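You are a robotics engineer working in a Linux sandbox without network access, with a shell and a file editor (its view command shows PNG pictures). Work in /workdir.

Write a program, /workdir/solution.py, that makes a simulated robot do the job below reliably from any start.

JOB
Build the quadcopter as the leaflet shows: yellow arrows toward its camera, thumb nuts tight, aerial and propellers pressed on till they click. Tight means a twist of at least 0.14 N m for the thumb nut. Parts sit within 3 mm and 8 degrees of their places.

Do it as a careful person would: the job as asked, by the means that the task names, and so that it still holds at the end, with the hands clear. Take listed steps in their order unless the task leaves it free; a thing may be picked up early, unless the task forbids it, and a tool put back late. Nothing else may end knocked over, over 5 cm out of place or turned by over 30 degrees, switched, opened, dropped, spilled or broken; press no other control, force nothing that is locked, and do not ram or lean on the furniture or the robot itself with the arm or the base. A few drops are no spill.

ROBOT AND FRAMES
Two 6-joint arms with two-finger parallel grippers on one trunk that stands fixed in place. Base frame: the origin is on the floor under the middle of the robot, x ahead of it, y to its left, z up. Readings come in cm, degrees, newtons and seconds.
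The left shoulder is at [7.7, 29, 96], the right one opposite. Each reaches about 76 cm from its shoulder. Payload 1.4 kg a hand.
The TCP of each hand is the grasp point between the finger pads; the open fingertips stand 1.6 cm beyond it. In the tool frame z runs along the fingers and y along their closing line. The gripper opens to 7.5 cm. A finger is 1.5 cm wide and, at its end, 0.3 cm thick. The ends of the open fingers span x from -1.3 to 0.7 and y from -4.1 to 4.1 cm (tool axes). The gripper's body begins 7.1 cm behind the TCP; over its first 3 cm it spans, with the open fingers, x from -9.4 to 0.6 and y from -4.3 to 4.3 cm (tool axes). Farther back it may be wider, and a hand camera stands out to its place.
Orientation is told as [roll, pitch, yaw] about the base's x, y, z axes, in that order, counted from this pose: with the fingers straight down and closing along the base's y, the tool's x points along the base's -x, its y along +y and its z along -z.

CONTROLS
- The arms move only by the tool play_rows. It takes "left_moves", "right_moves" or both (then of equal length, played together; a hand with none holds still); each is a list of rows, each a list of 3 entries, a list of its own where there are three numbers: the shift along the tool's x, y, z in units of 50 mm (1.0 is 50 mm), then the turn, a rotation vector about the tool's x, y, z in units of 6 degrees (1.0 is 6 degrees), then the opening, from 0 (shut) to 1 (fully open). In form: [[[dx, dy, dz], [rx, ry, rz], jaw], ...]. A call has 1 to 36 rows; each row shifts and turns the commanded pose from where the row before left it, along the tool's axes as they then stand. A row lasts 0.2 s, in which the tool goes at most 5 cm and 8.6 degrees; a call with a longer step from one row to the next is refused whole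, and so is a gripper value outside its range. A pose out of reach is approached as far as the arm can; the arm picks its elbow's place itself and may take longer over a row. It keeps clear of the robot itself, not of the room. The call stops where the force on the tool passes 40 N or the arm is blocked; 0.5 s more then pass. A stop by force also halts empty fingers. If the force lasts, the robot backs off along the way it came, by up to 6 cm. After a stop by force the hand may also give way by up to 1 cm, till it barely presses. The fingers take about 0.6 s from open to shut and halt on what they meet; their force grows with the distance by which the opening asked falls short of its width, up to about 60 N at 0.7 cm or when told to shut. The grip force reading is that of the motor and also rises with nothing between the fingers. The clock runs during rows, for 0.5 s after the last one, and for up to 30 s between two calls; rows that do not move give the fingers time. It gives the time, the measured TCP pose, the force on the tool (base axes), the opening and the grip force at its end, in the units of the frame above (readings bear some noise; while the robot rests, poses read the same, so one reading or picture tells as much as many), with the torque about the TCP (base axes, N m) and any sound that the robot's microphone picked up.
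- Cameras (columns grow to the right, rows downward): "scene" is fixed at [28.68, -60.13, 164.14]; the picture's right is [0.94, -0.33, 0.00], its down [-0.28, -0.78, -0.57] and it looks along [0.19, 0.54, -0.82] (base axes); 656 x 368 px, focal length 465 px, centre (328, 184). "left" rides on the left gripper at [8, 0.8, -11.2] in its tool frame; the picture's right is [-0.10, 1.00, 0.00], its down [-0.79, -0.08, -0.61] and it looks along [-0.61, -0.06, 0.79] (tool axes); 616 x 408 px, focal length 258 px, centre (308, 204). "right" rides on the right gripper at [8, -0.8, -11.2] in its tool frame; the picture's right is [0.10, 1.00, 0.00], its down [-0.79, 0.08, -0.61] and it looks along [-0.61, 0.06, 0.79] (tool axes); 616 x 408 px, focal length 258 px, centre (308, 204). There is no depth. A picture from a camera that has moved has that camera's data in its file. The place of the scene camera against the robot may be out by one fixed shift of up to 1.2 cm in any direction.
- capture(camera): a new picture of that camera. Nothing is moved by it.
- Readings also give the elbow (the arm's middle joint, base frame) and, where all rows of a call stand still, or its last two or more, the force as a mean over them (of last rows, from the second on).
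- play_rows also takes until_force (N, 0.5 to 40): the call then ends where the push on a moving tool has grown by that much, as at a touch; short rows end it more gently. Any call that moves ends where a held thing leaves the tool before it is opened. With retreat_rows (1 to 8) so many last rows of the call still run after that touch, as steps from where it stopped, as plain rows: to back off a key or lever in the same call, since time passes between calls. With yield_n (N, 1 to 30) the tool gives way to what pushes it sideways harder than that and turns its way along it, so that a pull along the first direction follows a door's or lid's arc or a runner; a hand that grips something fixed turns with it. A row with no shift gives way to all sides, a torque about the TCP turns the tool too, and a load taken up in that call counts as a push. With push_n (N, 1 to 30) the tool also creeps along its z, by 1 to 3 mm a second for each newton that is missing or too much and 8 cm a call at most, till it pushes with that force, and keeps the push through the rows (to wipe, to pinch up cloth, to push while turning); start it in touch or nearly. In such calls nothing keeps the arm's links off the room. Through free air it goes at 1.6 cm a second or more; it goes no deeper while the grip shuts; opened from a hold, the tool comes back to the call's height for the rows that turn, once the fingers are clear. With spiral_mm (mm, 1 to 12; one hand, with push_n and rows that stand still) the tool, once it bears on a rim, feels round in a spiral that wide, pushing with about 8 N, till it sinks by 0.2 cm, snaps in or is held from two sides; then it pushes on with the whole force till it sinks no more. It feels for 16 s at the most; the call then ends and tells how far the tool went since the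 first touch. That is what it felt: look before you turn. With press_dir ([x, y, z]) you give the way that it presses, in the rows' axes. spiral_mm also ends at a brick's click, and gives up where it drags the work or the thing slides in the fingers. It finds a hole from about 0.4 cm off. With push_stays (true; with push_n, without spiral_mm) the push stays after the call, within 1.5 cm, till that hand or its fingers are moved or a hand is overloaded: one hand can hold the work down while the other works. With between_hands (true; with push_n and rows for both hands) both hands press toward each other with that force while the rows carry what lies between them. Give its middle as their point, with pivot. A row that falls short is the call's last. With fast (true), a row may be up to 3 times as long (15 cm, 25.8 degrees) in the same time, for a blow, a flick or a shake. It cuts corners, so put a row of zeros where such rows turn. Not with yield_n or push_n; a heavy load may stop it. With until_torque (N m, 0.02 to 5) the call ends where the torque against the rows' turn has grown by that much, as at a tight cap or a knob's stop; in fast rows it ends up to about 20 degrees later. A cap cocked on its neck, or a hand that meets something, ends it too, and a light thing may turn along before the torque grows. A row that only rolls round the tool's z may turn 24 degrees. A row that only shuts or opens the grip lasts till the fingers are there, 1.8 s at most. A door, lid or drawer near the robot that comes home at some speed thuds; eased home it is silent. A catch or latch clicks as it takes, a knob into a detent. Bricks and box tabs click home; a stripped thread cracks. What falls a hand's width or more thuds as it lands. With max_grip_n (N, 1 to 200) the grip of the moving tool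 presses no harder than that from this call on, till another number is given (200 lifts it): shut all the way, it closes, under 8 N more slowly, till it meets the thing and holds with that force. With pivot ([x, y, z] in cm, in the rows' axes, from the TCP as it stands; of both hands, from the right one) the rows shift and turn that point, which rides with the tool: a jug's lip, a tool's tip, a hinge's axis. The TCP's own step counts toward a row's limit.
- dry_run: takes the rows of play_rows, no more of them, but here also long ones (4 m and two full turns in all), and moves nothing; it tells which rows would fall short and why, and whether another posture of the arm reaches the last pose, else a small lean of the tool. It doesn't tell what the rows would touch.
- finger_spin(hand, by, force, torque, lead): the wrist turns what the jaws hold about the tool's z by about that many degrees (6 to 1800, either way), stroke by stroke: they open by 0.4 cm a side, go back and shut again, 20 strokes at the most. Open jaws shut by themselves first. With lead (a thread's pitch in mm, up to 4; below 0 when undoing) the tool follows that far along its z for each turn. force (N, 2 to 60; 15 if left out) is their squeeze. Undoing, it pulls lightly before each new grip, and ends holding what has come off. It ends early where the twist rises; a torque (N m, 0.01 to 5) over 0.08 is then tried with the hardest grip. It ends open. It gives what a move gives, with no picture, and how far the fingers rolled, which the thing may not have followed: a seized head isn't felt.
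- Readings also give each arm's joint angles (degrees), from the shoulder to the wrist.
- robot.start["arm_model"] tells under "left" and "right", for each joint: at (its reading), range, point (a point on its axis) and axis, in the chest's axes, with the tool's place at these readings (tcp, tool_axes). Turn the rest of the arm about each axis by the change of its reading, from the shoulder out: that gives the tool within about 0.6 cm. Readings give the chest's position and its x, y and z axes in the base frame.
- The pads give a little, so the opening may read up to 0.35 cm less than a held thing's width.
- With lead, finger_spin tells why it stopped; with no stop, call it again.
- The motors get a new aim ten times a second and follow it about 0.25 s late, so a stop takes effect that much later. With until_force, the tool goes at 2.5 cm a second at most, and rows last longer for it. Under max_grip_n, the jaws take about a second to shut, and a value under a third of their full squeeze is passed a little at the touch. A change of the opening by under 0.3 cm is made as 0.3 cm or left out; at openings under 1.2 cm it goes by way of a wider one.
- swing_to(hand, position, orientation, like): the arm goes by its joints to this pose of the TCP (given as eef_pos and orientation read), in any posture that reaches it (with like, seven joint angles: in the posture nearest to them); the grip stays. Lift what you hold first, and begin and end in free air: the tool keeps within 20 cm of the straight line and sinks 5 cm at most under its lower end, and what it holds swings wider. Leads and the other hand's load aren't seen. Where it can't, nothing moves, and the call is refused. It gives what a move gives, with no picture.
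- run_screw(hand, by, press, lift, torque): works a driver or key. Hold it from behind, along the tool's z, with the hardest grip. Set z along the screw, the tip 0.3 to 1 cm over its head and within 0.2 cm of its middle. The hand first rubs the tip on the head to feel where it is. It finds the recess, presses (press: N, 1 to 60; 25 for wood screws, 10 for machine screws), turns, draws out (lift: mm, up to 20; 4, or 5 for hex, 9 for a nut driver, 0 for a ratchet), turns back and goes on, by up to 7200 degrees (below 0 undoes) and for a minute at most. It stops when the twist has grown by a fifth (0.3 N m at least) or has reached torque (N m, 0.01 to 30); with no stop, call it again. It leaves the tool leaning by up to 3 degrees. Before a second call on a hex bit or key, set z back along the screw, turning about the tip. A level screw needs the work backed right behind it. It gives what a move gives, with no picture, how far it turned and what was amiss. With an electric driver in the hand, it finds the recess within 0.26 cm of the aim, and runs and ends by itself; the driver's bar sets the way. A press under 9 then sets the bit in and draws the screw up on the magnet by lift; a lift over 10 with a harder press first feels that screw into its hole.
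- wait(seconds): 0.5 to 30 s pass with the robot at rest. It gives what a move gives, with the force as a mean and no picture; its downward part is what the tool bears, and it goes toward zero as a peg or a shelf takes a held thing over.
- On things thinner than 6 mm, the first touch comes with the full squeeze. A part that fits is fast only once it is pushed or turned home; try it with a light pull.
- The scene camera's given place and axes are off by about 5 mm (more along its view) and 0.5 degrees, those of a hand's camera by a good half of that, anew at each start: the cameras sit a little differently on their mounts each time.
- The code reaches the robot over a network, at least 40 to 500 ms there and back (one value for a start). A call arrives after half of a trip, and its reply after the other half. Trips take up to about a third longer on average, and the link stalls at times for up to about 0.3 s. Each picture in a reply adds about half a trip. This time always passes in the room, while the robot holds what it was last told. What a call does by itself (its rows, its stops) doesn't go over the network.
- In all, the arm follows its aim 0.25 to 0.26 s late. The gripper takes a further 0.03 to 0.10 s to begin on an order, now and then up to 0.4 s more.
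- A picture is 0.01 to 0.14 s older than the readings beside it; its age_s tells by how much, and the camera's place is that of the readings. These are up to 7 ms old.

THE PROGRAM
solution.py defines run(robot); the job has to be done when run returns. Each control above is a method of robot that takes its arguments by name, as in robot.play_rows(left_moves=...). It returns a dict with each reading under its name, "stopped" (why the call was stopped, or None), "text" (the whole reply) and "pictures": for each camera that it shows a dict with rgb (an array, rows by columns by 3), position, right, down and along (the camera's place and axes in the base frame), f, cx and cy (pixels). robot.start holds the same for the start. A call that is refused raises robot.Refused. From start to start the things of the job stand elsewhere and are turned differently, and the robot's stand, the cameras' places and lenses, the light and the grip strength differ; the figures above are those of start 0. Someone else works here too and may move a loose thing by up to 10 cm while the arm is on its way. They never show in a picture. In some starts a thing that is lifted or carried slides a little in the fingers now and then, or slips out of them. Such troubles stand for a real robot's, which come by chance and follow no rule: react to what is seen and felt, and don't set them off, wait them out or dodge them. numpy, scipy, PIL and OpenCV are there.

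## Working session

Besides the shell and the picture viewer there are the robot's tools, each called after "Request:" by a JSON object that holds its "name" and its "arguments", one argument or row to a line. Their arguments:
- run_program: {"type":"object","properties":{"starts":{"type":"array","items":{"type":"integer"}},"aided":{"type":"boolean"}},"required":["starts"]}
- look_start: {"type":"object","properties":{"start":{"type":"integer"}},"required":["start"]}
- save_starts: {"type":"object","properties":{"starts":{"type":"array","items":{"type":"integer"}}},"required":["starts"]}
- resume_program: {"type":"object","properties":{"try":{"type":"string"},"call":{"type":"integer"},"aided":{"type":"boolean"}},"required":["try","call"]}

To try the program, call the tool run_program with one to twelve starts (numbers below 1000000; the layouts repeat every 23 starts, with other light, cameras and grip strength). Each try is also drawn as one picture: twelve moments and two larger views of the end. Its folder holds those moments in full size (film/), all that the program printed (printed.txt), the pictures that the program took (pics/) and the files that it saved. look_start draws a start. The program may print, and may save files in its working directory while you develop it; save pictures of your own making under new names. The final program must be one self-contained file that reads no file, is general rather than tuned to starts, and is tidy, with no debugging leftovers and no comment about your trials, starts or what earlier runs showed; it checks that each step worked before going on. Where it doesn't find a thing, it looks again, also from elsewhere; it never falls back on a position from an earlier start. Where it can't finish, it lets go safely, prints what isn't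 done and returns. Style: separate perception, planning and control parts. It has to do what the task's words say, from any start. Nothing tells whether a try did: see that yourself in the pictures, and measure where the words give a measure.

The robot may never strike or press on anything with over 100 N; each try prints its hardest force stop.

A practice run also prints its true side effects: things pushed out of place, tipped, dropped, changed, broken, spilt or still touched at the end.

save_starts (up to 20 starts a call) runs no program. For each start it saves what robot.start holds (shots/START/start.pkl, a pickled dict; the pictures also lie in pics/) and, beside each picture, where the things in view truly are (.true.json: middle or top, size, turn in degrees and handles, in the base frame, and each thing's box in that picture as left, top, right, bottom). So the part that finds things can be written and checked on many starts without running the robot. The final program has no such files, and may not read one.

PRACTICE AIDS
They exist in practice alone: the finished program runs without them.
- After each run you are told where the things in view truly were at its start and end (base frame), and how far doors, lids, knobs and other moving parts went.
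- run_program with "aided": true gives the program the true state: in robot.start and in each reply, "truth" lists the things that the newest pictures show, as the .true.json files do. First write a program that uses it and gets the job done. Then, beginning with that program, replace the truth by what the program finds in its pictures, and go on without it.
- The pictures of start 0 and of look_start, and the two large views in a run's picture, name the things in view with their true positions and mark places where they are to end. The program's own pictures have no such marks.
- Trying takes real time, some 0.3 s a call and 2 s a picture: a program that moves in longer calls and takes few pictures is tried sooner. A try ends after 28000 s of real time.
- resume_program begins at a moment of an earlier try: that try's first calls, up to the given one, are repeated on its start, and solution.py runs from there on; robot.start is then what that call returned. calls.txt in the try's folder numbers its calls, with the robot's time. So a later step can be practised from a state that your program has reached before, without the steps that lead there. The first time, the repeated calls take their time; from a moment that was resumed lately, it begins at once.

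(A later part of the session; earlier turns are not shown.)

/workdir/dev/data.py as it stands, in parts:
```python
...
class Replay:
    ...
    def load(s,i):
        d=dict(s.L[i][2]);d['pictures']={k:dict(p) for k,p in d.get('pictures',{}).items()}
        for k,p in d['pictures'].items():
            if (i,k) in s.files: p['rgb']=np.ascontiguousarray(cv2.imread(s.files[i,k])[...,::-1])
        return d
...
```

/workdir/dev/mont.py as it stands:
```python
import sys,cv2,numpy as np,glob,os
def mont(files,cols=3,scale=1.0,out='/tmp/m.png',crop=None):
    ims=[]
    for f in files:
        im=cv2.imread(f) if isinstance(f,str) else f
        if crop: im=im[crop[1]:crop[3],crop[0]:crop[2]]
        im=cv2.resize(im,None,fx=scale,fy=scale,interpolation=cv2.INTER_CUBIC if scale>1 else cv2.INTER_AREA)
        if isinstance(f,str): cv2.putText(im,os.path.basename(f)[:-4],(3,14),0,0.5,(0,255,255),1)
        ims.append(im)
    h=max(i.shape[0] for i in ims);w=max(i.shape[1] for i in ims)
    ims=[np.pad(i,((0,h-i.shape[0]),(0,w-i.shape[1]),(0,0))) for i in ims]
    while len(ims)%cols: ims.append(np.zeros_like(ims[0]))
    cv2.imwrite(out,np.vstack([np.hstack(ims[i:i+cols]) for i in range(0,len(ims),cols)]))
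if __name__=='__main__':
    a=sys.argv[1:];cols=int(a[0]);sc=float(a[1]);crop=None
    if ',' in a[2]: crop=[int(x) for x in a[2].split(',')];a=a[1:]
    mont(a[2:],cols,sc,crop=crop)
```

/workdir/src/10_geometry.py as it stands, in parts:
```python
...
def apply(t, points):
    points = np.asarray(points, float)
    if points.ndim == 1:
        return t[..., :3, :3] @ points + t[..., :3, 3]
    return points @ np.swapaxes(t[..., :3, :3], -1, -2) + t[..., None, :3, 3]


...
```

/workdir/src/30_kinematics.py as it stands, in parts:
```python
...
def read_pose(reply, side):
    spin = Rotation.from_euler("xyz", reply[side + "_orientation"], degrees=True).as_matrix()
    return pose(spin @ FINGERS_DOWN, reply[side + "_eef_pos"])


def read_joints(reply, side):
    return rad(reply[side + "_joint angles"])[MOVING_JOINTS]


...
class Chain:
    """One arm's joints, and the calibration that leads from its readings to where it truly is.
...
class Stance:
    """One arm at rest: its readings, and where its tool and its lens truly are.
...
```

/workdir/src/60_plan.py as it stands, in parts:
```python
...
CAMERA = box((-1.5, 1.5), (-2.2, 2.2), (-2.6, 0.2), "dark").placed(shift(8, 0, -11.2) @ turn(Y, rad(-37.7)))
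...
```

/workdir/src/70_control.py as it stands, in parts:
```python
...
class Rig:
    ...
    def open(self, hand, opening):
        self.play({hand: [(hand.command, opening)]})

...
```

```bash
cd /workdir; sed -n 1,20p src/20_parts.py; sed -n 28,258p src/20_parts.py
```

```text
# =========================================================================================== parts

# Each material's colour relative to the mat's: hue and its spread, range of saturation, range of lightness.
COLOURS = {"mat": (0, 0, (0, 0), (0.55, 1.25)), "white": (27, 10, (0.09, 0.16), (0.55, 1.8)),
           "dark": (5, 20, (0.04, 0.11), (0, 0.7)), "red": (0, 5, (0.6, 2), (0.08, 0.85)),
           "orange": (20, 5, (0.7, 1.6), (0.2, 1.25)), "yellow": (52, 9, (0.4, 1.2), (0.2, 1.5)),
           "green": (143, 12, (0.25, 0.9), (0.08, 0.8)), "blue": (223, 8, (0.4, 1.2), (0.12, 1.1)),
           "wood": (33, 4, (0.28, 0.48), (0.6, 1.4))}
MATERIALS = [*COLOURS, "mixed"]
MAT, WHITE, DARK, YELLOW, WOOD, MIXED = map(MATERIALS.index, ("mat", "white", "dark", "yellow", "wood", "mixed"))
MAT_TOP, TABLE_TOP = 75.0, 74.4
CORNERS = [(1, 1), (1, -1), (-1, -1), (-1, 1)]

PLATE_TOP, POST_PITCH, POST_TOP = 1.6, 3.0, 4.6
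ARM_THICK, BOARD_THICK, SPACER_TALL, NUT_TALL, THREAD_PITCH = 1.0, 0.3, 2.2, 1.2, 0.08
MOTOR_OUT, BELL_TOP, SHAFT_SEAT, SHAFT_TOP = 8.82, 2.38, 2.88, 3.7
SOCKET_BACK, SOCKET_SEAT, SOCKET_TOP = 1.2, 1.9, 2.9
BLADE_PITCH = {"green propeller": -0.31, "white propeller": 0.31}
def board_solids(material):
    outline = [(a * x, b * y) for a, b in CORNERS for x, y in ((4.11, 3.82), (3.82, 4.11))]
    holes = [hole(BOARD_THICK, (a * POST_PITCH, b * POST_PITCH), "mixed") for a, b in CORNERS]
    return [prism(outline, (0, BOARD_THICK), material)] + holes


def arrow(tail, tip, half_width, height):
    return prism([(tail, -half_width), (tail, half_width), (tip, 0)], (height - 0.01, height + 0.01), "yellow")


def mat_solids():
    """The mat on its wooden board. Origin: the middle of its top."""
    return [box((-19, 19), (-44, 44), (-0.6, -0.05), "wood"), box((-18.47, 18.47), (-43.48, 43.48), (-0.05, 0), "mat")]


def tray_holders():
    """The holders that are fixed on the mat, as shapes and their places on it."""
    pin = Shape([rod(0.72, (0, 0.5), "white", sides=12), rod(0.2, (0.5, 1.4), "mixed", sides=6)])
    rest = Shape([box((-1.5, 1.5), (-0.6, 0.6), (0, PLATE_TOP), "white")])
    rail = Shape([box((-3.5, 3.5), (-0.4, 0.4), (0, 0.8), "white")])
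    cup = Shape([rod(1.3, (0, 1.5), "white", sides=16), hole(1.5)])
    holders = [(cup, shift(10, 21.5))]
    for k in range(4):
        holders += [(rest, shift(7.5 - 7 * k, 40)), (pin, shift(2 - 5.5 * k, 21.5))]
        holders += [(pin, shift(1.5 - 5.5 * k, y)) for y in (-23.5, -36)]
    return holders + [(rail, shift(11.5, y + side)) for y in (-23.5, -36) for side in (-1.8, 1.8)]


def base_solids():
    """Origin: the middle of the plate's top; x points to the camera."""
    solids = [box((-4.1, 4.1), (-4.1, 4.1), (-0.2, 0), "dark"), box((-3.9, 4.5), (-2.27, 2.27), (-1.6, -0.2), "mixed"),
              box((4.48, 6.31), (-0.95, 0.95), (0.15, 1.97), "yellow"),
              rod(0.6, (6.31, 7.16), "dark", sides=12).placed(shift(z=1.15) @ turn(Y, np.pi / 2))]
    for a, b in CORNERS:
        post = (a * POST_PITCH, b * POST_PITCH)
        solids += [rod(0.24, (0, 3.2), "dark", at=post, sides=8),
                   lathe([(0.24, 3.2), (0.24, POST_TOP - 0.1), (0.17, POST_TOP)], "mixed", at=post, sides=8),
                   lathe([(0.19, 0), (0.19, 0.65), (0.1, 0.9)], "mixed", at=(a * 1.55, b * 1.55), sides=8)]
    return solids


def arm_solids(colour):
    """Origin: the lower mouth of the hole for the post; x points to the motor."""
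    motor = (MOTOR_OUT, 0)
    return [box((-2.92, 1.12), (-0.81, 0.81), (0, ARM_THICK), colour), box((1.12, MOTOR_OUT), (-0.78, 0.78), (0, 0.85), colour),
            box((2.2, 7.5), (-0.34, 0.34), (0.85, 1.1), "mixed"), box((4.43, 5.21), (-0.81, 0.81), (-0.05, 1.13), "dark"),
            rod(1.59, (0, 0.78), colour, at=motor), rod(1.36, (0.78, BELL_TOP), "mixed", at=motor),
            rod(0.25, (BELL_TOP, SHAFT_TOP), "mixed", at=motor, sides=8),
            lathe([(0.7, -1.6), (0.85, 0)], "dark", at=motor, sides=12),
            hole(ARM_THICK, material="mixed"), hole(ARM_THICK, (-2.06, 0), "mixed")]


def power_board_solids():
    """Origin: the middle of the underside; x points along the arrow."""
    capacitors = [rod(0.45, (BOARD_THICK, 1.71), "dark", "white", at=(-3.07, y), sides=12) for y in (-0.7, 0.7)]
    heat_sink = box((-1.68, 1.68), (-1.61, 1.61), (BOARD_THICK, 1.49), "mixed")
    return board_solids("green") + capacitors + [heat_sink, arrow(2.65, 3.92, 0.78, BOARD_THICK)]


def deck_solids():
    """Origin: the middle of the underside; x points along the arrow."""
    block = Solid([(a * (2.5 - inset), b * (1.5 - inset), z) for a, b in CORNERS
                   for inset, z in ((0, BOARD_THICK), (0, 1.54), (0.2, 1.74))], "dark")
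    socket = rod(0.76, (1.74, SOCKET_TOP), "mixed", "white", at=(-SOCKET_BACK, 0), sides=16)
    return board_solids("dark") + [block, socket, hole(SOCKET_TOP, (-SOCKET_BACK, 0)), arrow(0.78, 2.29, 1.07, 1.74)]


def ring_solids(radius, height, material):
    """Origin: the middle of the underside."""
    return [rod(radius, (0, height), material), hole(0), hole(height)]


def aerial_solids():
    """Origin: the tip of the pin; z points to the head."""
    return [lathe([(0.15, 0), (0.27, 0.2), (0.27, 1.08)], "mixed", sides=8), rod(0.62, (1.08, 1.8), "dark", sides=12),
            rod(0.3, (1.8, 5.29), "dark", sides=8), lathe([(1.9, 5.29), (1.9, 6.37), (1.52, 6.78)], "white")]


def propeller_solids(colour, pitch):
    """Origin: the mouth of the bore; x runs along the blades."""
    a = np.arange(14) * 2 * np.pi / 14
    rim = np.c_[3.2 * np.cos(a), 0.85 * np.sin(a), 0 * a]
    blade = Solid(np.vstack([rim, [(1.6 * u, 0, 0.11 * v) for u, v in CORNERS]]), colour)
    blade = blade.placed(shift(3.13, 0, 0.54) @ turn(X, pitch))
    hub = lathe([(0.785, 0), (0.785, 1.25), (0.65, 1.78), (0.38, 2.06)], colour, sides=12)
    return [hub, hole(0), blade, blade.placed(turn(Z, np.pi))]


# Cuts through a finger in the tool's axes, with the jaws shut: z, least x, inner y, outer y.
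FINGER_SECTIONS = [(1.55, -0.55, 0, 0.22), (-0.9, -2.4, 0, 0.6), (-5.2, -6.6, 0.35, 2.33), (-6.9, -8, 0.45, 2.3)]


def finger_solids(side):
    rings = [[(x, side * y, z) for x in (least, 0.6) for y in (inner, outer)] for z, least, inner, outer in FINGER_SECTIONS]
    return [Solid(a + b, "dark") for a, b in zip(rings, rings[1:])]


FINGERS = [Shape(finger_solids(side)) for side in (1, -1)]
PALM = Shape([box((-9.4, 0.6), (-4.3, 4.3), (-9, -7.1), "dark"), box((-8.5, 0.6), (-3.9, 3.9), (-7.1, -6), "dark"),
              rod(3, (-15, -9), "dark", at=(-4.4, 0), sides=8)])


def laid(shape, at):
    """This pose, shifted so that the shape's middle is over the origin and its lowest point at the mat's height."""
    return moved(at, [*-apply(at, shape.middle)[:2], MAT_TOP - apply(at, shape.corners)[:, 2].min()])


def settled(shape, at, weight_at):
    """The pose into which a shape tips when it is let go on the mat at this one."""
    planes, down = ConvexHull(shape.corners).equations, -at[2, :3]
    for _ in range(8):
        down = planes[np.argmax(planes[:, :3] @ down / -(planes[:, :3] @ weight_at + planes[:, 3])), :3]
    return laid(shape, tipped(at, down))


class Kind:
    """One sort of part: its shape, its telling colour, and the ways in which it may lie.

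    Its symmetries are the turns that leave it as it is; round parts may also spin about their z.
    A part that clicks home is first tried with a push of so many newtons.
    """

    def __init__(self, name, solids, colour, count, downs, weight_at=None, symmetries=(), is_round=False, rests_on_mat=1, push=0):
        self.name, self.shape, self.colour, self.count = name, Shape(solids), MATERIALS.index(colour), count
        self.weight_at = self.shape.middle if weight_at is None else np.array(weight_at, float)
        self.rests = [settled(self.shape, tipped(np.eye(4), down), self.weight_at) for down in downs]
        self.symmetries, self.is_round = np.array([np.eye(4), *symmetries]), is_round
        self.rests_on_mat, self.push = rests_on_mat, push

    def gap(self, a, b):
        """How far apart the middles of two poses are, and the least turn between them in degrees."""
        twins = a @ self.symmetries
        turns = angle_between(twins[:, :3, 2], b[:3, 2]) if self.is_round else norm(rotvec(inverse(twins) @ b), axis=1)
        return norm(apply(a, self.shape.middle) - apply(b, self.shape.middle)), np.degrees(turns.min())

    def alike(self, a, b, distance, degrees):
        if norm(a[:3, 3] - b[:3, 3]) > distance + 2 * self.shape.radius:
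            return False
        apart, turned = self.gap(a, b)
        return apart < distance and turned < degrees


def ring_kind(name, radius, height, colour):
    flip = turn(X, np.pi, (0, 0, height / 2))
    return Kind(name, ring_solids(radius, height, colour), colour, 4, [-Z, X], symmetries=[flip], is_round=True)


MAT_SHAPE, HOLDERS = Shape(mat_solids(), spacing=1.0), tray_holders()
BASE = Kind("base plate", base_solids(), "dark", 1, [-Z])
ORANGE_ARM, BLUE_ARM = (Kind(colour + " motor arm", arm_solids(colour), colour, 2, [-Z, Y, -Y, Z], (6.3, 0, 0.8), rests_on_mat=3)
                        for colour in ("orange", "blue"))
POWER_BOARD = Kind("power board", power_board_solids(), "green", 1, [-Z, Z], (0, 0, 0.4))
DECK = Kind("controller deck", deck_solids(), "dark", 1, [-Z, Z], (0, 0, 0.5))
SPACER = ring_kind("spacer", 0.635, SPACER_TALL, "red")
NUT = ring_kind("thumb nut", 1.05, NUT_TALL, "yellow")
AERIAL = Kind("aerial", aerial_solids(), "dark", 1, [X, Z], (0, 0, 4.8), is_round=True, push=15)
GREEN_PROPELLER, WHITE_PROPELLER = PROPELLERS = [
    Kind(name, propeller_solids(name.split()[0], pitch), name.split()[0], 2, [-Z, Y], (0, 0, 0.7), [turn(Z, np.pi)],
         rests_on_mat=2, push=23) for name, pitch in BLADE_PITCH.items()]
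LOOSE_KINDS = [POWER_BOARD, ORANGE_ARM, BLUE_ARM, DECK, GREEN_PROPELLER, NUT, SPACER, AERIAL, WHITE_PROPELLER]
for _kind in (ORANGE_ARM, BLUE_ARM):
    _kind.rests.append(shift(-ORANGE_ARM.shape.middle[0], 0, MAT_TOP + PLATE_TOP))


class Slot:
    """A part's place in the drone, in the axes of the part that bears it, and how far it slides on to get there.

    It is fast once its part has clicked home or has been turned tight. It keeps the tool's poses with which it was tried.
    """

    def __init__(self, name, kind, host, at, entry):
        self.name, self.kind, self.host, self.pose, self.entry = name, kind, host, at, entry
        self.part, self.fast, self.tightenings, self.tried = None, False, 0, []

    @property
    def done(self):
        return self.part is not None and (self.fast or not (self.kind is NUT or self.kind.push))

    @property
    def goal(self):
        return (self.host.part.pose if self.host.part else self.host.goal) @ self.pose

    def holds(self, at):
        """Whether a part at this pose sits in the slot; a nut may still have to be turned down."""
        miss = inverse(self.goal) @ at
        if self.kind.is_round or self.kind.push:
            miss = min(miss @ self.kind.symmetries, key=lambda twin: -twin[2, 2])
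            turned = angle_between(miss[:3, 2], Z)
        else:
            turned = norm(rotvec(miss))
        return norm(miss[:2, 3]) < 0.25 and -0.25 < miss[2, 3] < (self.entry if self.kind is NUT else 0.25) and turned < rad(6)


class Seat:
    """A slot with the spin that its part is given; it follows what the pictures show of the part that bears it."""

    def __init__(self, slot, spin):
        self.slot, self.spin = slot, spin

    @property
    def pose(self):
        return self.slot.goal @ self.spin

    def raised(self, height):
        return self.pose @ shift(z=height)

    def height_of(self, at):
        return at[2, 3] - self.pose[2, 3]


def leaflet_steps(base):
    """The slots of each step of the leaflet, in its order, for the base plate that the pictures show."""
    plate = Slot(BASE.name, BASE, None, None, 0)
    plate.part = base
    corners = ["front left", "front right", "rear right", "rear left"]
    posts = [shift(a * POST_PITCH, b * POST_PITCH) @ turn(Z, math.atan2(b, a)) for a, b in CORNERS]
    levels = np.cumsum([0.1, ARM_THICK, BOARD_THICK, SPACER_TALL, BOARD_THICK])

    def on_posts(kinds, level):
        return [Slot(f"{corner} {kind.name}", kind, plate, post @ shift(z=level), POST_TOP - level)
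                for corner, kind, post in zip(corners, kinds, posts)]

    def board(kind, level):
        return Slot(kind.name, kind, plate, shift(z=level), POST_TOP - level)

    arms, deck = on_posts([ORANGE_ARM] * 2 + [BLUE_ARM] * 2, levels[0]), board(DECK, levels[3])
    aerial = Slot(AERIAL.name, AERIAL, deck, shift(-SOCKET_BACK, 0, SOCKET_SEAT), SOCKET_TOP - SOCKET_SEAT)
    propellers = [Slot(f"{corner} {kind.name}", kind, arm, shift(MOTOR_OUT, 0, SHAFT_SEAT), SHAFT_TOP - SHAFT_SEAT)
                  for corner, kind, arm in zip(corners, PROPELLERS * 2, arms)]
    return [arms, [board(POWER_BOARD, levels[1])], on_posts([SPACER] * 4, levels[2]), [deck],
            on_posts([NUT] * 4, levels[4]), [aerial], propellers]
```

```bash
cd /workdir; cat dev/env.py; cat > /tmp/a.py <<'E'
exec(open('/workdir/dev/env.py').read())
L=pickle.load(open('runs/015_start1/log.pkl','rb'))
P=pickle.load(open('runs/012_start1/points.pkl','rb'))[521]
ch=Chain(L[0][2],'left'); ch.calibration=P['hands'][0][0]
for i in (126,135,137,139):
    d=L[i][2]; st=Stance(ch,read_pose(d,'left'),read_joints(d,'left'),d['left_width'])
    T=st.tool; print(i,T[:3,3],'z',T[:3,2],'y',T[:3,1],'cam',(T@ch.mount)[:3,3], 'low',apply(T,CAMERA.corners)[:,2].min())
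    F=np.array(d['left_ft_force']);M=np.array(d['left_moment']);print('  F tool',F@T[:3,:3],'M tool',M@T[:3,:3])
print([(n,p[:3,3]) for n,p,c in P['built']]); print([(n,p[:3,3]) for n,p,c in P['loose']])
E
python3 /tmp/a.py
```

```text
import glob,pickle,sys,os,time
os.environ['OPENBLAS_NUM_THREADS']='1'
for _f in sorted(glob.glob('/workdir/src/*.py')): exec(compile(open(_f).read(),_f,'exec'))
np.set_printoptions(linewidth=200,suppress=True,precision=2)
sys.path.insert(0,'/workdir/dev')
from mont import mont
126 [57.65  1.66 82.46] z [ 0.02 -0.86 -0.52] y [1.   0.01 0.03] cam [58.29 15.39 81.43] low 79.56753461258715
  F tool [ 0.48 -2.81  0.02] M tool [-0.02 -0.07 -0.06]
135 [57.4   0.99 82.3 ] z [-0.01 -0.87 -0.49] y [ 1.   -0.01  0.01] cam [58.36 14.65 80.77] low 78.89372457149747
  F tool [-0.17 -7.12 -1.82] M tool [-0.06 -0.04  0.04]
137 [59.03  0.64 82.17] z [ 0.11 -0.85 -0.52] y [ 0.97  0.2  -0.13] cam [56.84 14.21 81.19] low 79.25702479859268
  F tool [-3.88 -7.46  8.35] M tool [-5.31 -2.79 -3.19]
139 [58.7   1.79 82.46] z [ 0.03 -0.86 -0.5 ] y [1.   0.02 0.04] cam [59.29 15.5  81.2 ] low 79.26397135516709
  F tool [ 0.28 -6.02 -2.73] M tool [-0.02 -0.07 -0.03]
[('base plate', array([54.69, -3.14, 76.68])), ('orange motor arm', array([51.6 , -0.13, 76.81])), ('blue motor arm', array([57.7 , -6.06, 77.17])), ('blue motor arm', array([57.74, -0.12, 76.8 ])), ('orange motor arm', array([51.61, -6.23, 76.81])), ('power board', array([54.71, -3.23, 77.8 ])), ('spacer', array([57.67, -6.19, 78.13])), ('spacer', array([57.66, -0.15, 78.09])), ('spacer', array([51.65, -0.16, 78.15])), ('spacer', array([51.64, -6.24, 78.12])), ('controller deck', array([54.67, -3.17, 80.37]))]
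[('green propeller', array([ 53.37, -20.76,  75.8 ])), ('green propeller', array([ 58.48, -41.99,  76.07])), ('thumb nut', array([39.73, -2.92, 75.15])), ('thumb nut', array([ 42.37, -21.24,  75.05])), ('thumb nut', array([44.63, -2.74, 75.03])), ('thumb nut', array([ 44.97, -14.8 ,  75.08])), ('aerial', array([74.13, 32.72, 75.31])), ('white propeller', array([ 38.65, -39.19,  75.63])), ('white propeller', array([ 52.82, -28.85,  75.95]))]
```

```bash
cd /workdir; cat > /tmp/a.py <<'E'
import pickle,numpy as np,re
L=pickle.load(open('runs/015_start1/log.pkl','rb'))
o=[]
for i,(n,kw,d) in enumerate(L):
    if n=='play_rows' and 37<=i<=151 and 'max_grip_n' in kw:
        o.append('%d:%s F%.0f/%.0f'%(i,' '.join('%d'%round(100*x) for x in d['left_moment']),d['left_ft_force'][0],d.get('left_mean force',[99])[0]))
print(' | '.join(o))
print(L[100][2].keys())
E
python3 /tmp/a.py
```

```text
37:1 -3 5 F-4/-7 | 39:-4 -5 5 F-8/-8 | 41:-2 7 4 F7/-7 | 43:-1 -6 4 F-5/-8 | 45:-6 -5 7 F-4/-7 | 47:-5 3 0 F-6/-4 | 49:-8 3 1 F-5/-7 | 51:-9 2 2 F-7/-7 | 53:-9 3 -5 F-8/-5 | 55:2 0 1 F-0/2 | 56:-5 6 4 F-6/-7 | 57:-1 -3 5 F1/-3 | 58:-7 1 0 F-7/-8 | 59:-7 2 3 F-6/-7 | 60:-9 -10 -2 F-9/-9 | 61:-7 4 4 F-4/-6 | 62:-5 1 6 F-5/-7 | 63:-7 -3 2 F-7/-7 | 64:1 -3 7 F-6/-9 | 65:-2 3 3 F-4/-6 | 66:-9 -1 0 F-7/-8 | 67:-2 3 2 F-5/-4 | 68:-4 -4 9 F-11/-8 | 69:-9 2 0 F-6/-7 | 70:-5 10 -1 F9/-3 | 71:0 2 1 F-6/-8 | 72:-11 -6 3 F-5/-6 | 73:-9 7 0 F-5/-6 | 74:-3 -2 2 F-5/-7 | 75:7 -4 13 F-13/-10 | 76:-7 -7 0 F-7/-7 | 77:-8 9 1 F-6/-7 | 78:-2 5 7 F-5/-6 | 79:-6 3 0 F-3/-7 | 80:-9 6 1 F-5/-4 | 81:-3 -4 6 F-5/-6 | 82:-6 -5 1 F-5/-8 | 83:-9 6 3 F-5/-8 | 84:-6 9 2 F-6/-7 | 85:-8 3 2 F-7/-8 | 86:0 -1 1 F-6/-7 | 87:-1 -9 2 F-5/-8 | 88:-6 -5 1 F-4/-8 | 89:-3 12 2 F-4/-6 | 90:-8 9 -3 F-4/-6 | 91:-5 9 0 F-3/-3 | 92:-2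 8 -3 F-3/-8 | 93:-3 -9 2 F-5/-9 | 94:-12 3 0 F-5/-7 | 95:-6 1 -3 F-6/-7 | 96:-3 -4 1 F-4/-4 | 97:-8 4 2 F-5/-6 | 98:-5 6 1 F-4/-6 | 99:-2 10 17 F-5/-1 | 100:-8 3 11 F-6/-7 | 101:-2 -3 12 F-3/-7 | 102:-1 -3 14 F-3/-8 | 103:-3 6 13 F-3/-5 | 104:-4 4 14 F-5/-4 | 105:-7 2 10 F-5/-7 | 106:-3 6 7 F-5/-6 | 107:-1 3 9 F-4/-7 | 108:-3 9 10 F-2/-4 | 109:-6 11 12 F-5/-3 | 110:0 3 11 F-5/-8 | 111:-6 2 8 F-6/-7 | 112:1 -3 9 F-5/-7 | 113:-2 -4 10 F-4/-8 | 114:-4 3 11 F-3/-6 | 115:-2 11 10 F6/-4 | 116:-1 1 10 F-4/-6 | 117:-4 7 1 F-4/-2 | 118:-6 5 7 F-4/-6 | 119:-5 2 3 F-5/-6 | 120:-1 4 9 F-3/-7 | 121:-5 14 9 F5/-3 | 122:0 9 9 F4/-4 | 123:-2 0 9 F-4/-7 | 124:-2 8 9 F-2/-6 | 125:-3 6 7 F-4/-6 | 126:-7 4 5 F-3/-7 | 127:-1 11 -6 F3/99 | 135:-4 -6 3 F-7/-7 | 137:-187 -49 651 F-6/-9 | 139:-7 1 3 F-6/-6 | 141:-5 2 10 F-2/-4 | 143:-1 5 5 F-6/-4 | 145:17 -6 11 F2/99 | 147:1 14 21 F3/-0 | 149:-5 4 -6 F6/99 | 151:3 1 -2 F1/99
dict_keys(['stopped', 'text', 'clock', 'left_eef_pos', 'left_orientation', 'left_ft_force', 'left_mean force', 'left_moment', 'left_width', 'left_gripper_force', 'left_joint angles', 'left_elbow', 'right_eef_pos', 'right_orientation', 'right_ft_force', 'right_mean force', 'right_moment', 'right_width', 'right_gripper_force', 'right_joint angles', 'right_elbow', "left joints allow a turn about the tool's z of", 'chest position', 'chest axes', 'truth', 'pictures'])
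```

```bash
cd /workdir; sed -n 243,372p src/60_plan.py; awk '$1>=1484 && $1<=1499' runs/015_start1/trace.txt | cut -c1-200
```

```text
    def offer(self, hand, grips, costs, way):
        """Takes in rows of grips and costs; way gives what is to be kept for a row."""
        order = np.argsort(costs)
        for row in order[np.unique(grips[order], return_index=True)[1]]:
            if costs[row] < self.costs[hand, grips[row]]:
                self.costs[hand, grips[row]], self.ways[hand, grips[row]] = costs[row], way(row)


class Planner:
    """Finds the next move on a part's way to its slot, by free spots on the mat if need be.

    Ghosts are bodies that aren't there yet, but that a move should allow for.
    """
    MOVE_COST, CLEARING_COST = 3.0, 8.0

    def __init__(self, scene):
        self.scene, self.within_reach = scene, set()

    def fixed_relief(self, ghosts=()):
        scene = self.scene
        return Relief([scene.mat, Body(SURROUNDINGS, scene.mat.pose), *scene.holders, *scene.built, *ghosts])

    def loose_relief(self, *left_out):
        return Relief([body for body in self.scene.loose if body not in left_out])

    def next_move(self, steps):
        """The next move for these open slots of each step, or None if there is no way."""
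        for part in self.scene.loose:
            if part not in self.within_reach:
                self.within_reach.add(part)
                move = self._shut_in(part, steps) and self._parking(part, steps, [])
                if move:
                    self.within_reach.remove(part)
                    return move
        farthest = max(slot.goal[0, 3] for slot in steps[0])
        for slots in ([slot for slot in steps[0] if slot.goal[0, 3] > farthest - 3], steps[0]):
            for kind in dict.fromkeys(slot.kind for slot in slots):
                parts = [part for part in self.scene.loose if part.kind is kind]
                takings = self._takings(parts, kind, self.fixed_relief())
                leavings = self._fittings([slot for slot in slots if slot.kind is kind], [])
                if np.isinf(takings.costs.min() + leavings.costs.min()):
                    continue
                if (takings.costs + leavings.costs).min() > takings.costs.min() + leavings.costs.min() + self.MOVE_COST:
                    self._add_spots(parts, leavings, leavings, [])
                move = self._cleared(self._best(kind, takings, leavings) or self._fetching(kind, takings), steps, [])
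                if move:
                    return move
        return None

    def adapted(self, chain, held, width, leaving):
        """The way of leaving a part that has slid in the fingers: at its slot if that can still be done, else at a spot."""
        kind, slot = held.kind, leaving.slot
        if slot:
            spins = rad(np.arange(-180, 180, 7.5) if kind.is_round or kind in PROPELLERS else np.zeros(1))
            poses, widths = leaving.pose @ turn(Z, spins), np.full(len(spins), width)
            tools = poses @ inverse(held.pose)
            costs = self.fixed_relief(self.scene.loose).hand_cost(moved(tools, 0.15 * Z), widths, widths + 2 * Grips.LEAST_PLAY)
            costs += reach_cost(chain, tools, slot.entry + 0.5) + push_cost(chain, kind, poses, tools) + 2 * np.abs(spins)
            if costs.min() < 8:
                return Leaving(poses[costs.argmin()], slot, None)
        return self.any_spot(chain, kind, inverse(held.pose), width, leaving.pose)

    def any_spot(self, chain, kind, grip, width, at):
        """A free and handy spot for a part that is now held so and at this pose; it is set as level as the hand allows."""
        twins = kind.rests[0] @ grips_of(kind).twins
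        up = twins[np.argmax(twins[:, 2, :3] @ at[2, :3]), 2, :3]
        relief = self.fixed_relief(self.scene.loose)
        crowded, found = Relief([*self.scene.holders, *self.scene.built, *self.scene.loose]), []
        for share in (1, 0.75, 0.5, 0.25, 0):
            lying = laid(kind.shape, tipped(at, -up, share))
            steps = self._free_places(kind, lying, crowded)[:800]
            fall = max(MAT_TOP + 0.3 - apply(lying @ grip, FINGERTIPS[:, :3] + FINGERTIPS[:, 3:] * Y * (width + 1))[:, 2].min(), 0)
            poses, widths = moved(steps @ lying, fall * Z), np.full(len(steps), width)
            costs = relief.hand_cost(poses @ grip, widths, widths + 2 * Grips.PLAY) + reach_cost(chain, poses @ grip)
            costs += 0.15 * np.abs(steps[:, 0, 3] - 45) + 0.03 * norm(poses[:, :3, 3] - at[:3, 3], axis=1)
            costs += 5 * min(angle_between(up, lying[2, :3]), 1) + 4 * fall
            rest = settled(kind.shape, lying, kind.weight_at)
            found += [(costs[row], Leaving(poses[row], None, steps[row] @ rest)) for row in np.argsort(costs)[:1] if np.isfinite(costs[row])]
        return min(found, key=lambda item: item[0])[1] if found else None

    def _fetching(self, kind, takings):
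        """A move that brings a part to a handier spot, by whichever grip can take it up."""
        grips = grips_of(kind)
        for hand, grip in np.transpose(np.unravel_index(np.argsort(takings.costs, None)[:6], takings.costs.shape)):
            taking = takings.ways[hand, grip]
            leaving = taking and self.any_spot(self.scene.chains[hand], kind, grips.poses[grip], grips.widths[grip], taking.pose)
            if leaving:
                return Move(SIDES[hand], grips.poses[grip], grips.widths[grip], taking, leaving, takings.costs[hand, grip])
        return None

    def _ghosts(self, kind, steps):
        """The parts that will have been fitted when it is the turn of this kind."""
        before = itertools.takewhile(lambda slots: all(slot.kind is not kind for slot in slots), steps)
        return [Body(slot.kind.shape, slot.goal) for slots in before for slot in slots]

    def _shut_in(self, part, steps):
        """Whether a part will be hard to get at once those before it are fitted."""
        ghosts = self._ghosts(part.kind, steps)
        now, then = (self._takings([part], part.kind, self.fixed_relief(more), Relief([])).costs.min() for more in ([], ghosts))
        return then > now + self.MOVE_COST

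    def _parking(self, part, steps, waiting):
        """A move that puts a part where it is out of the way of the drone and of the waiting moves."""
        kind, ghosts = part.kind, self._ghosts(part.kind, steps)
        slots = [slot for slots in steps for slot in slots if slot.kind is kind]
        keep_clear = [Body(slot.kind.shape, slot.goal) for slot in steps[0]]
        for move in waiting:
            for at in (move.taking.pose, move.leaving.pose):
                keep_clear += [Body(shape, at @ move.grip) for shape in (HAND, *FINGERS)] + [Body(move.taking.part.shape, at)]
        spots = Table(kind)
        self._add_spots([part], self._fittings(slots, ghosts), spots, ghosts, keep_clear)
        return self._cleared(self._best(kind, self._takings([part], kind, self.fixed_relief()), spots), steps, waiting)

    def _cleared(self, move, steps, waiting):
        """The move itself, or the one that takes away a loose part that is in its way."""
        if move is None:
            return None
        part = move.taking.part
        poses = np.array([move.taking.pose, move.leaving.pose])
        widths, openings = np.full(2, move.width), np.array([move.taking.opening, move.width + 2 * Grips.LEAST_PLAY])
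        for other in self.scene.loose:
            if other is not part and norm(poses[:, :3, 3] - other.middle, axis=1).min() < 28:
                relief = Relief([other])
                if np.isinf(relief.hand_cost(poses @ move.grip, widths, openings).sum() + relief.part_cost(part.kind, poses[1:])[0]):
                    waits = len(waiting) > 2 or any(other is earlier.taking.part for earlier in waiting)
                    return None if waits else self._parking(other, steps, waiting + [move])
        return move

    def _takings(self, parts, kind, fixed, loose=None):
        table, grips = Table(kind), grips_of(kind)
1484.8 #175 travel left True [-2.6 -1.5 3.1 -0.6 0.5 -0.2] other (43.8,-39.9,95.6) L14 b-0
1484.8 #176 refit green propeller 0.52 [ 0.5 -3. -1.1 1.4 1.1 -0.2]
1487.2 #177 glide [ 3.3 -1.7 -17.8 2. 0.6 -0. ] miss [-0.3 0.7 0.8 0. 0. -0. ] F [-0.5 0.8 -0.3] 
1489.2 #179 glide [ 1.1 -0.2 -3.4 0.3 0.7 0.2] miss [-0.3 -0.8 0.6 -0.1 -0.2 -0.2] F [-1.5 3.4 0. ] 
1490.8 #180 glide [ 0.3 0.8 -13.6 0.1 0.2 0.2] miss [ 0.5 -1.1 3.6 -0.2 -0.2 -0.1] F [-1.7 2.1 0.5] 
1492.4 #181 glide [-0.5 1.1 -4.6 0.2 0.2 0.1] miss [ 0.1 -1.6 4.8 -0.4 -0.3 0.2] F [ 2.1 -6.2 0.3] 
1493.7 #182 glide [-0.1 1.6 -4.8 0.4 0.3 -0.2] miss [ 0.4 -1.2 4.1 -0.3 -0.4 0.2] F [-1.1 -1.3 3.6] 
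1495.1 #183 glide [-0.4 1.2 -4.1 0.3 0.4 -0.2] miss [ 0.6 -0.9 3.6 0.1 -0.8 -0.1] F [-3.4 8.5 5.9] 
1498.7 #185 glide [ 0. 0. 30. 0. -0. -0.] miss [-0.2 1.6 -7.9 0.7 0.9 0.1] F [ 0.8 -5.7 -2.8] 
1498.7 #186 taken True w 1.45/1.57 [-2.3 -0. 5.5 0.2 -6.7 -0.9]
1498.7 #186 ADAPTED [-2.3 -0. 5.5 0.2 -6.7 -0.9] rear right green propeller (62.7,7.3,82.3) L54 b-45
```

```bash
cd /workdir; cat src/30_kinematics.py
```

```text
# ====================================================================================== kinematics

SIDES = ("left", "right")
FINGERS_DOWN = np.diag([-1.0, 1.0, -1.0])
MOVING_JOINTS = [0, 1, 3, 4, 5, 6]
FULL_OPENING = 7.5


def read_pose(reply, side):
    spin = Rotation.from_euler("xyz", reply[side + "_orientation"], degrees=True).as_matrix()
    return pose(spin @ FINGERS_DOWN, reply[side + "_eef_pos"])


def read_joints(reply, side):
    return rad(reply[side + "_joint angles"])[MOVING_JOINTS]


def lens_pose(picture):
    axes = np.array([picture["right"], picture["down"], picture["along"]]).T
    return pose(Rotation.from_matrix(axes).as_matrix(), picture["position"])


class Chain:
    """One arm's joints, and the calibration that leads from its readings to where it truly is.

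    The calibration holds six joint offsets, the give of four joints under the hand's weight, and the
    steps from the stated to the true place of the camera on the hand and of the arm in the room.
    """
    STRETCHED = rad([0, 90, 0, 0, 90, 0])
    STIFFNESS = np.array([8000, 8000, 8000, 1000, 1000, 1000])  # N cm for each radian
    USUAL = np.r_[np.zeros(6), rad([0.008, 0.0, 0.035, 0.04]), np.zeros(12)]
    SPREAD = np.r_[rad([1, 1.5, 1.5, 2.5, 2, 2]), rad([0.01, 0.01, 0.03, 0.04]),
                   [0.25] * 3, rad([0.3] * 3), [0.8] * 3, rad([1.0] * 3)]

    def __init__(self, start, side):
        model = start["arm_model"][side]
        chest = pose(np.array(start["chest axes"]).T, start["chest position"])
        self.side, self.sign = side, 1 if side == "left" else -1
        self.rest = rad(model["at"])[MOVING_JOINTS]
        self.limits = rad(model["range"])[MOVING_JOINTS]
        self.points = apply(chest, np.array(model["point"])[MOVING_JOINTS])
        self.axes = unit(np.array(model["axis"])[MOVING_JOINTS] @ chest[:3, :3].T)
        self.tool = chest @ pose(Rotation.from_matrix(np.array(model["tool_axes"]).T).as_matrix(), model["tcp"])
        self.mount = inverse(read_pose(start, side)) @ lens_pose(start["pictures"][side])
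        self.calibration = self.USUAL.copy()
        tool, points, _ = self.forward(self.STRETCHED)
        self.foot = np.r_[points[0, :2], points[1, 2]]
        upper, fore = points[2] - points[1], points[3] - points[2]
        wrist = np.array([points[4, 0], points[5, 1], points[5, 2]])
        self.lengths = points[1, 0] - points[0, 0], norm(upper), norm(fore), wrist[0] - points[3, 0]
        self.crook = math.atan2(fore[2], fore[0])
        self.wrist = apply(inverse(tool), wrist)

    def forward(self, joints):
        """The tool's pose, and a point on and the direction of each joint's axis."""
        t, points, axes = np.eye(4), [], []
        for i in range(6):
            t = t @ turn(self.axes[i], joints[..., i] - self.rest[i], self.points[i])
            points.append(apply(t, self.points[i]))
            axes.append(t[..., :3, :3] @ self.axes[i])
        return t @ self.tool, np.stack(points, -2), np.stack(axes, -2)

    def solve(self, tool):
        """The joint angles that forward takes to these poses, and how much longer the arm could stretch there."""
        step, upper, fore, hand = self.lengths
        x, y, z = np.moveaxis(apply(tool, self.wrist) - self.foot, -1, 0)
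        out = np.hypot(x, y)
        across = (x[..., None] * tool[..., 1, :3] - y[..., None] * tool[..., 0, :3]) / out[..., None]
        pitch = np.arctan2(-tool[..., 2, 2], (x * tool[..., 0, 2] + y * tool[..., 1, 2]) / out)
        out, up = out - step - hand * np.cos(pitch), z + hand * np.sin(pitch)
        span = np.hypot(out, up)
        bend = np.arccos(np.clip((span ** 2 - upper ** 2 - fore ** 2) / (2 * upper * fore), -1, 1))
        shoulder = np.arctan2(out, up) - np.arctan2(fore * np.sin(bend), upper + fore * np.cos(bend))
        elbow = bend + self.crook
        joints = [-self.sign * np.arctan2(y, x), shoulder, elbow, wrap(pitch + np.pi / 2 - shoulder - elbow),
                  np.pi / 2 + self.sign * np.arcsin(np.clip(across[..., 2], -1, 1)),
                  self.sign * np.arctan2(-across[..., 0], across[..., 1])]
        return np.stack(joints, -1), upper + fore - span

    def _loads(self, joints):
        """The lever of the hand's weight about the four joints that give under it."""
        tool, points, axes = self.forward(joints)
        lever = apply(tool, [-3, 0, -9])[..., None, :] - points
        return np.sum(axes * np.cross(lever, -Z), -1)[..., 1:5]

    def slack(self, joints):
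        """True joint angles less the read ones."""
        error = np.zeros(np.shape(joints)) + self.calibration[:6]
        error[..., 1:5] += self.calibration[6:10] * self._loads(joints)
        return error

    def joints_for(self, tool):
        """The joint readings at which the tool truly has these poses."""
        true = self.solve(inverse(self.placement()) @ tool)[0]
        return true - self.slack(true)

    def room(self, tool):
        """How far the tool can move at these poses before the arm meets a limit (below 0: out of reach)."""
        true, spare = self.solve(inverse(self.placement()) @ tool)
        joints = true - self.calibration[:6]
        to_limit = np.minimum(joints - self.limits[:, 0], self.limits[:, 1] - joints).min(-1) - rad(1)
        to_straight = joints[..., 2] - self.crook - rad(12)
        return np.minimum(np.minimum(spare - 0.25, 10 * to_straight), 20 * to_limit)

    def within_limits(self, joints, margin, least_bend):
        joints = np.clip(joints, self.limits[:, 0] + margin, self.limits[:, 1] - margin)
        joints[..., 2] = np.maximum(joints[..., 2], self.crook + least_bend)
        return joints

    def reachable(self, tools):
        """These poses, with those out of reach replaced by what the joints' limits allow."""
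        nearest = self.true_tool(self.within_limits(self.joints_for(tools), rad(1), rad(12)))
        return np.where(self.room(tools)[:, None, None] < 0, nearest, tools)

    def command_for(self, tool):
        """The poses that the arm reads when its tool truly has these."""
        joints = self.joints_for(tool)
        return self.forward(joints)[0] @ inverse(self.true_tool(joints)) @ tool

    def lead(self, joints, point, aslant=False):
        """How far the joints' commands must lead for a point in the tool's axes to press down with 1 N.

        Aslant, it also presses sideways, as far as that spares the soft joints.
        """
        tool, points, axes = self.forward(joints)
        levers = tool[..., :3, 3] + (tool[..., :3, :3] @ np.asarray(point)[..., None])[..., 0]
        rates = np.cross(axes, levers[..., None, :] - points) / self.STIFFNESS[:, None]
        level, down = rates[..., :2], -rates[..., 2:]
        across = np.swapaxes(level, -1, -2)
        return (down - aslant * level @ np.linalg.solve(across @ level + 1.3e-4 * np.eye(2), across @ down))[..., 0]

    def true_tool(self, joints):
        return self.placement() @ self.forward(joints + self.slack(joints))[0]

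    def corrected(self, read, joints):
        """The true pose of the tool when it reads so."""
        return self.true_tool(joints) @ inverse(self.forward(joints)[0]) @ read

    def true_mount(self):
        return self.mount @ nudge(self.calibration[10:16])

    def placement(self):
        return shift(*self.foot) @ nudge(self.calibration[16:]) @ shift(*-self.foot)

    def sensitivity(self, joints):
        """The motion of the tool in the base frame for each value of the calibration."""
        _, points, axes = self.forward(joints + self.slack(joints))
        motion = adjoint(self.placement()) @ np.hstack([np.cross(points, axes), axes]).T
        whole = adjoint(self.placement() @ shift(*self.foot))
        return np.hstack([motion, motion[:, 1:5] * self._loads(joints), np.zeros((6, 6)), whole])


class Stance:
    """One arm at rest: its readings, and where its tool and its lens truly are.

    The fix is the small step in the tool's axes that pictures have shown beyond the calibration.
    """

    def __init__(self, chain, read, joints, width, fix=np.eye(4)):
        self.chain, self.side, self.read, self.joints, self.width, self.fix = chain, chain.side, read, joints, width, fix
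        self.refresh()

    def refresh(self):
        self.tool = self.chain.corrected(self.read, self.joints) @ self.fix
        self.lens = self.tool @ self.chain.true_mount()

    def tool_rates(self):
        return self.chain.sensitivity(self.joints)

    def lens_rates(self):
        rates = self.tool_rates()
        rates[:, 10:16] = adjoint(self.lens)
        return rates
```

```bash
cd /workdir; python3 dev/show.py 015_1 178 186 249 257 178:raw 186:raw 2>&1 | tail -3
```

```text
    p=np.array([float(x) for x in o[0].split(',')]);box=(*v.project(apply(F[0].seen_at(v),p[:3]))[0],p[3]*v.focal/v.project(apply(F[0].seen_at(v),p[:3]))[1])
                ~~~~~^^^
ValueError: could not convert string to float: 'raw'
```

```bash
cd /workdir; cat dev/show.py; python3 dev/show.py 015_1 178 186 249 257 178:0,0,1,6:raw 186:0,0,1,6:raw 2>&1 | tail -3
```

```text
# show.py folder call[:kind|:all][:half size px] ...   overlays from snaps.pkl -> /tmp/m.png
exec(open('/workdir/dev/env.py').read());exec(open('/workdir/dev/data.py').read())
import types
def snap_view(r,S,c):
    s=S[c];st={k:types.SimpleNamespace(tool=t,lens=l,width=w,side=k) for k,(t,l,w) in s['stances'].items()}
    v=View(r.load(c)['pictures'][s['side']],s['side'],st);v.mat_colour=s['mat']
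    B=[Body(MAT_SHAPE if n=='mat' else HOLDERS[n][0] if isinstance(n,int) else KINDS[n].shape,p,cr,KINDS.get(n)) for n,p,cr in s['bodies']]
    return v,B,[B[i] for i in s['free']]
if __name__=='__main__':
    folder=glob.glob(f'/workdir/runs/{sys.argv[1].split("_")[0]}_start{sys.argv[1].split("_")[1]}')[0];r=Replay(folder);S=pickle.load(open(folder+'/snaps.pkl','rb'));ims=[]
    for a in sys.argv[2:]:
        c,*o=a.split(':');c=int(c)
        if c not in S:
            d=r.load(c)['pictures'];im=cv2.resize(next(iter(d.values()))['rgb'][...,::-1],(500,331))
        else:
            v,B,F=snap_view(r,S,c);st=Stage(v,B);show=[b for b in B if b.kind and norm(apply(b.seen_at(v),b.shape.middle)-apply(F[0].seen_at(v),F[0].shape.middle))<14]
            box=None
            if len(o)>0 and o[0]:
                p=np.array([float(x) for x in o[0].split(',')]);box=(*v.project(apply(F[0].seen_at(v),p[:3]))[0],p[3]*v.focal/v.project(apply(F[0].seen_at(v),p[:3]))[1])
            im=overlay(v,B,F[:1]+[b for b in show if b is not F[0]],500,pad=1.3,box=box,draw='raw' not in o)
        cv2.putText(im,str(c),(3,14),0,.5,(0,255,255),1);ims.append(im)
    mont(ims,min(3,len(ims)))
```

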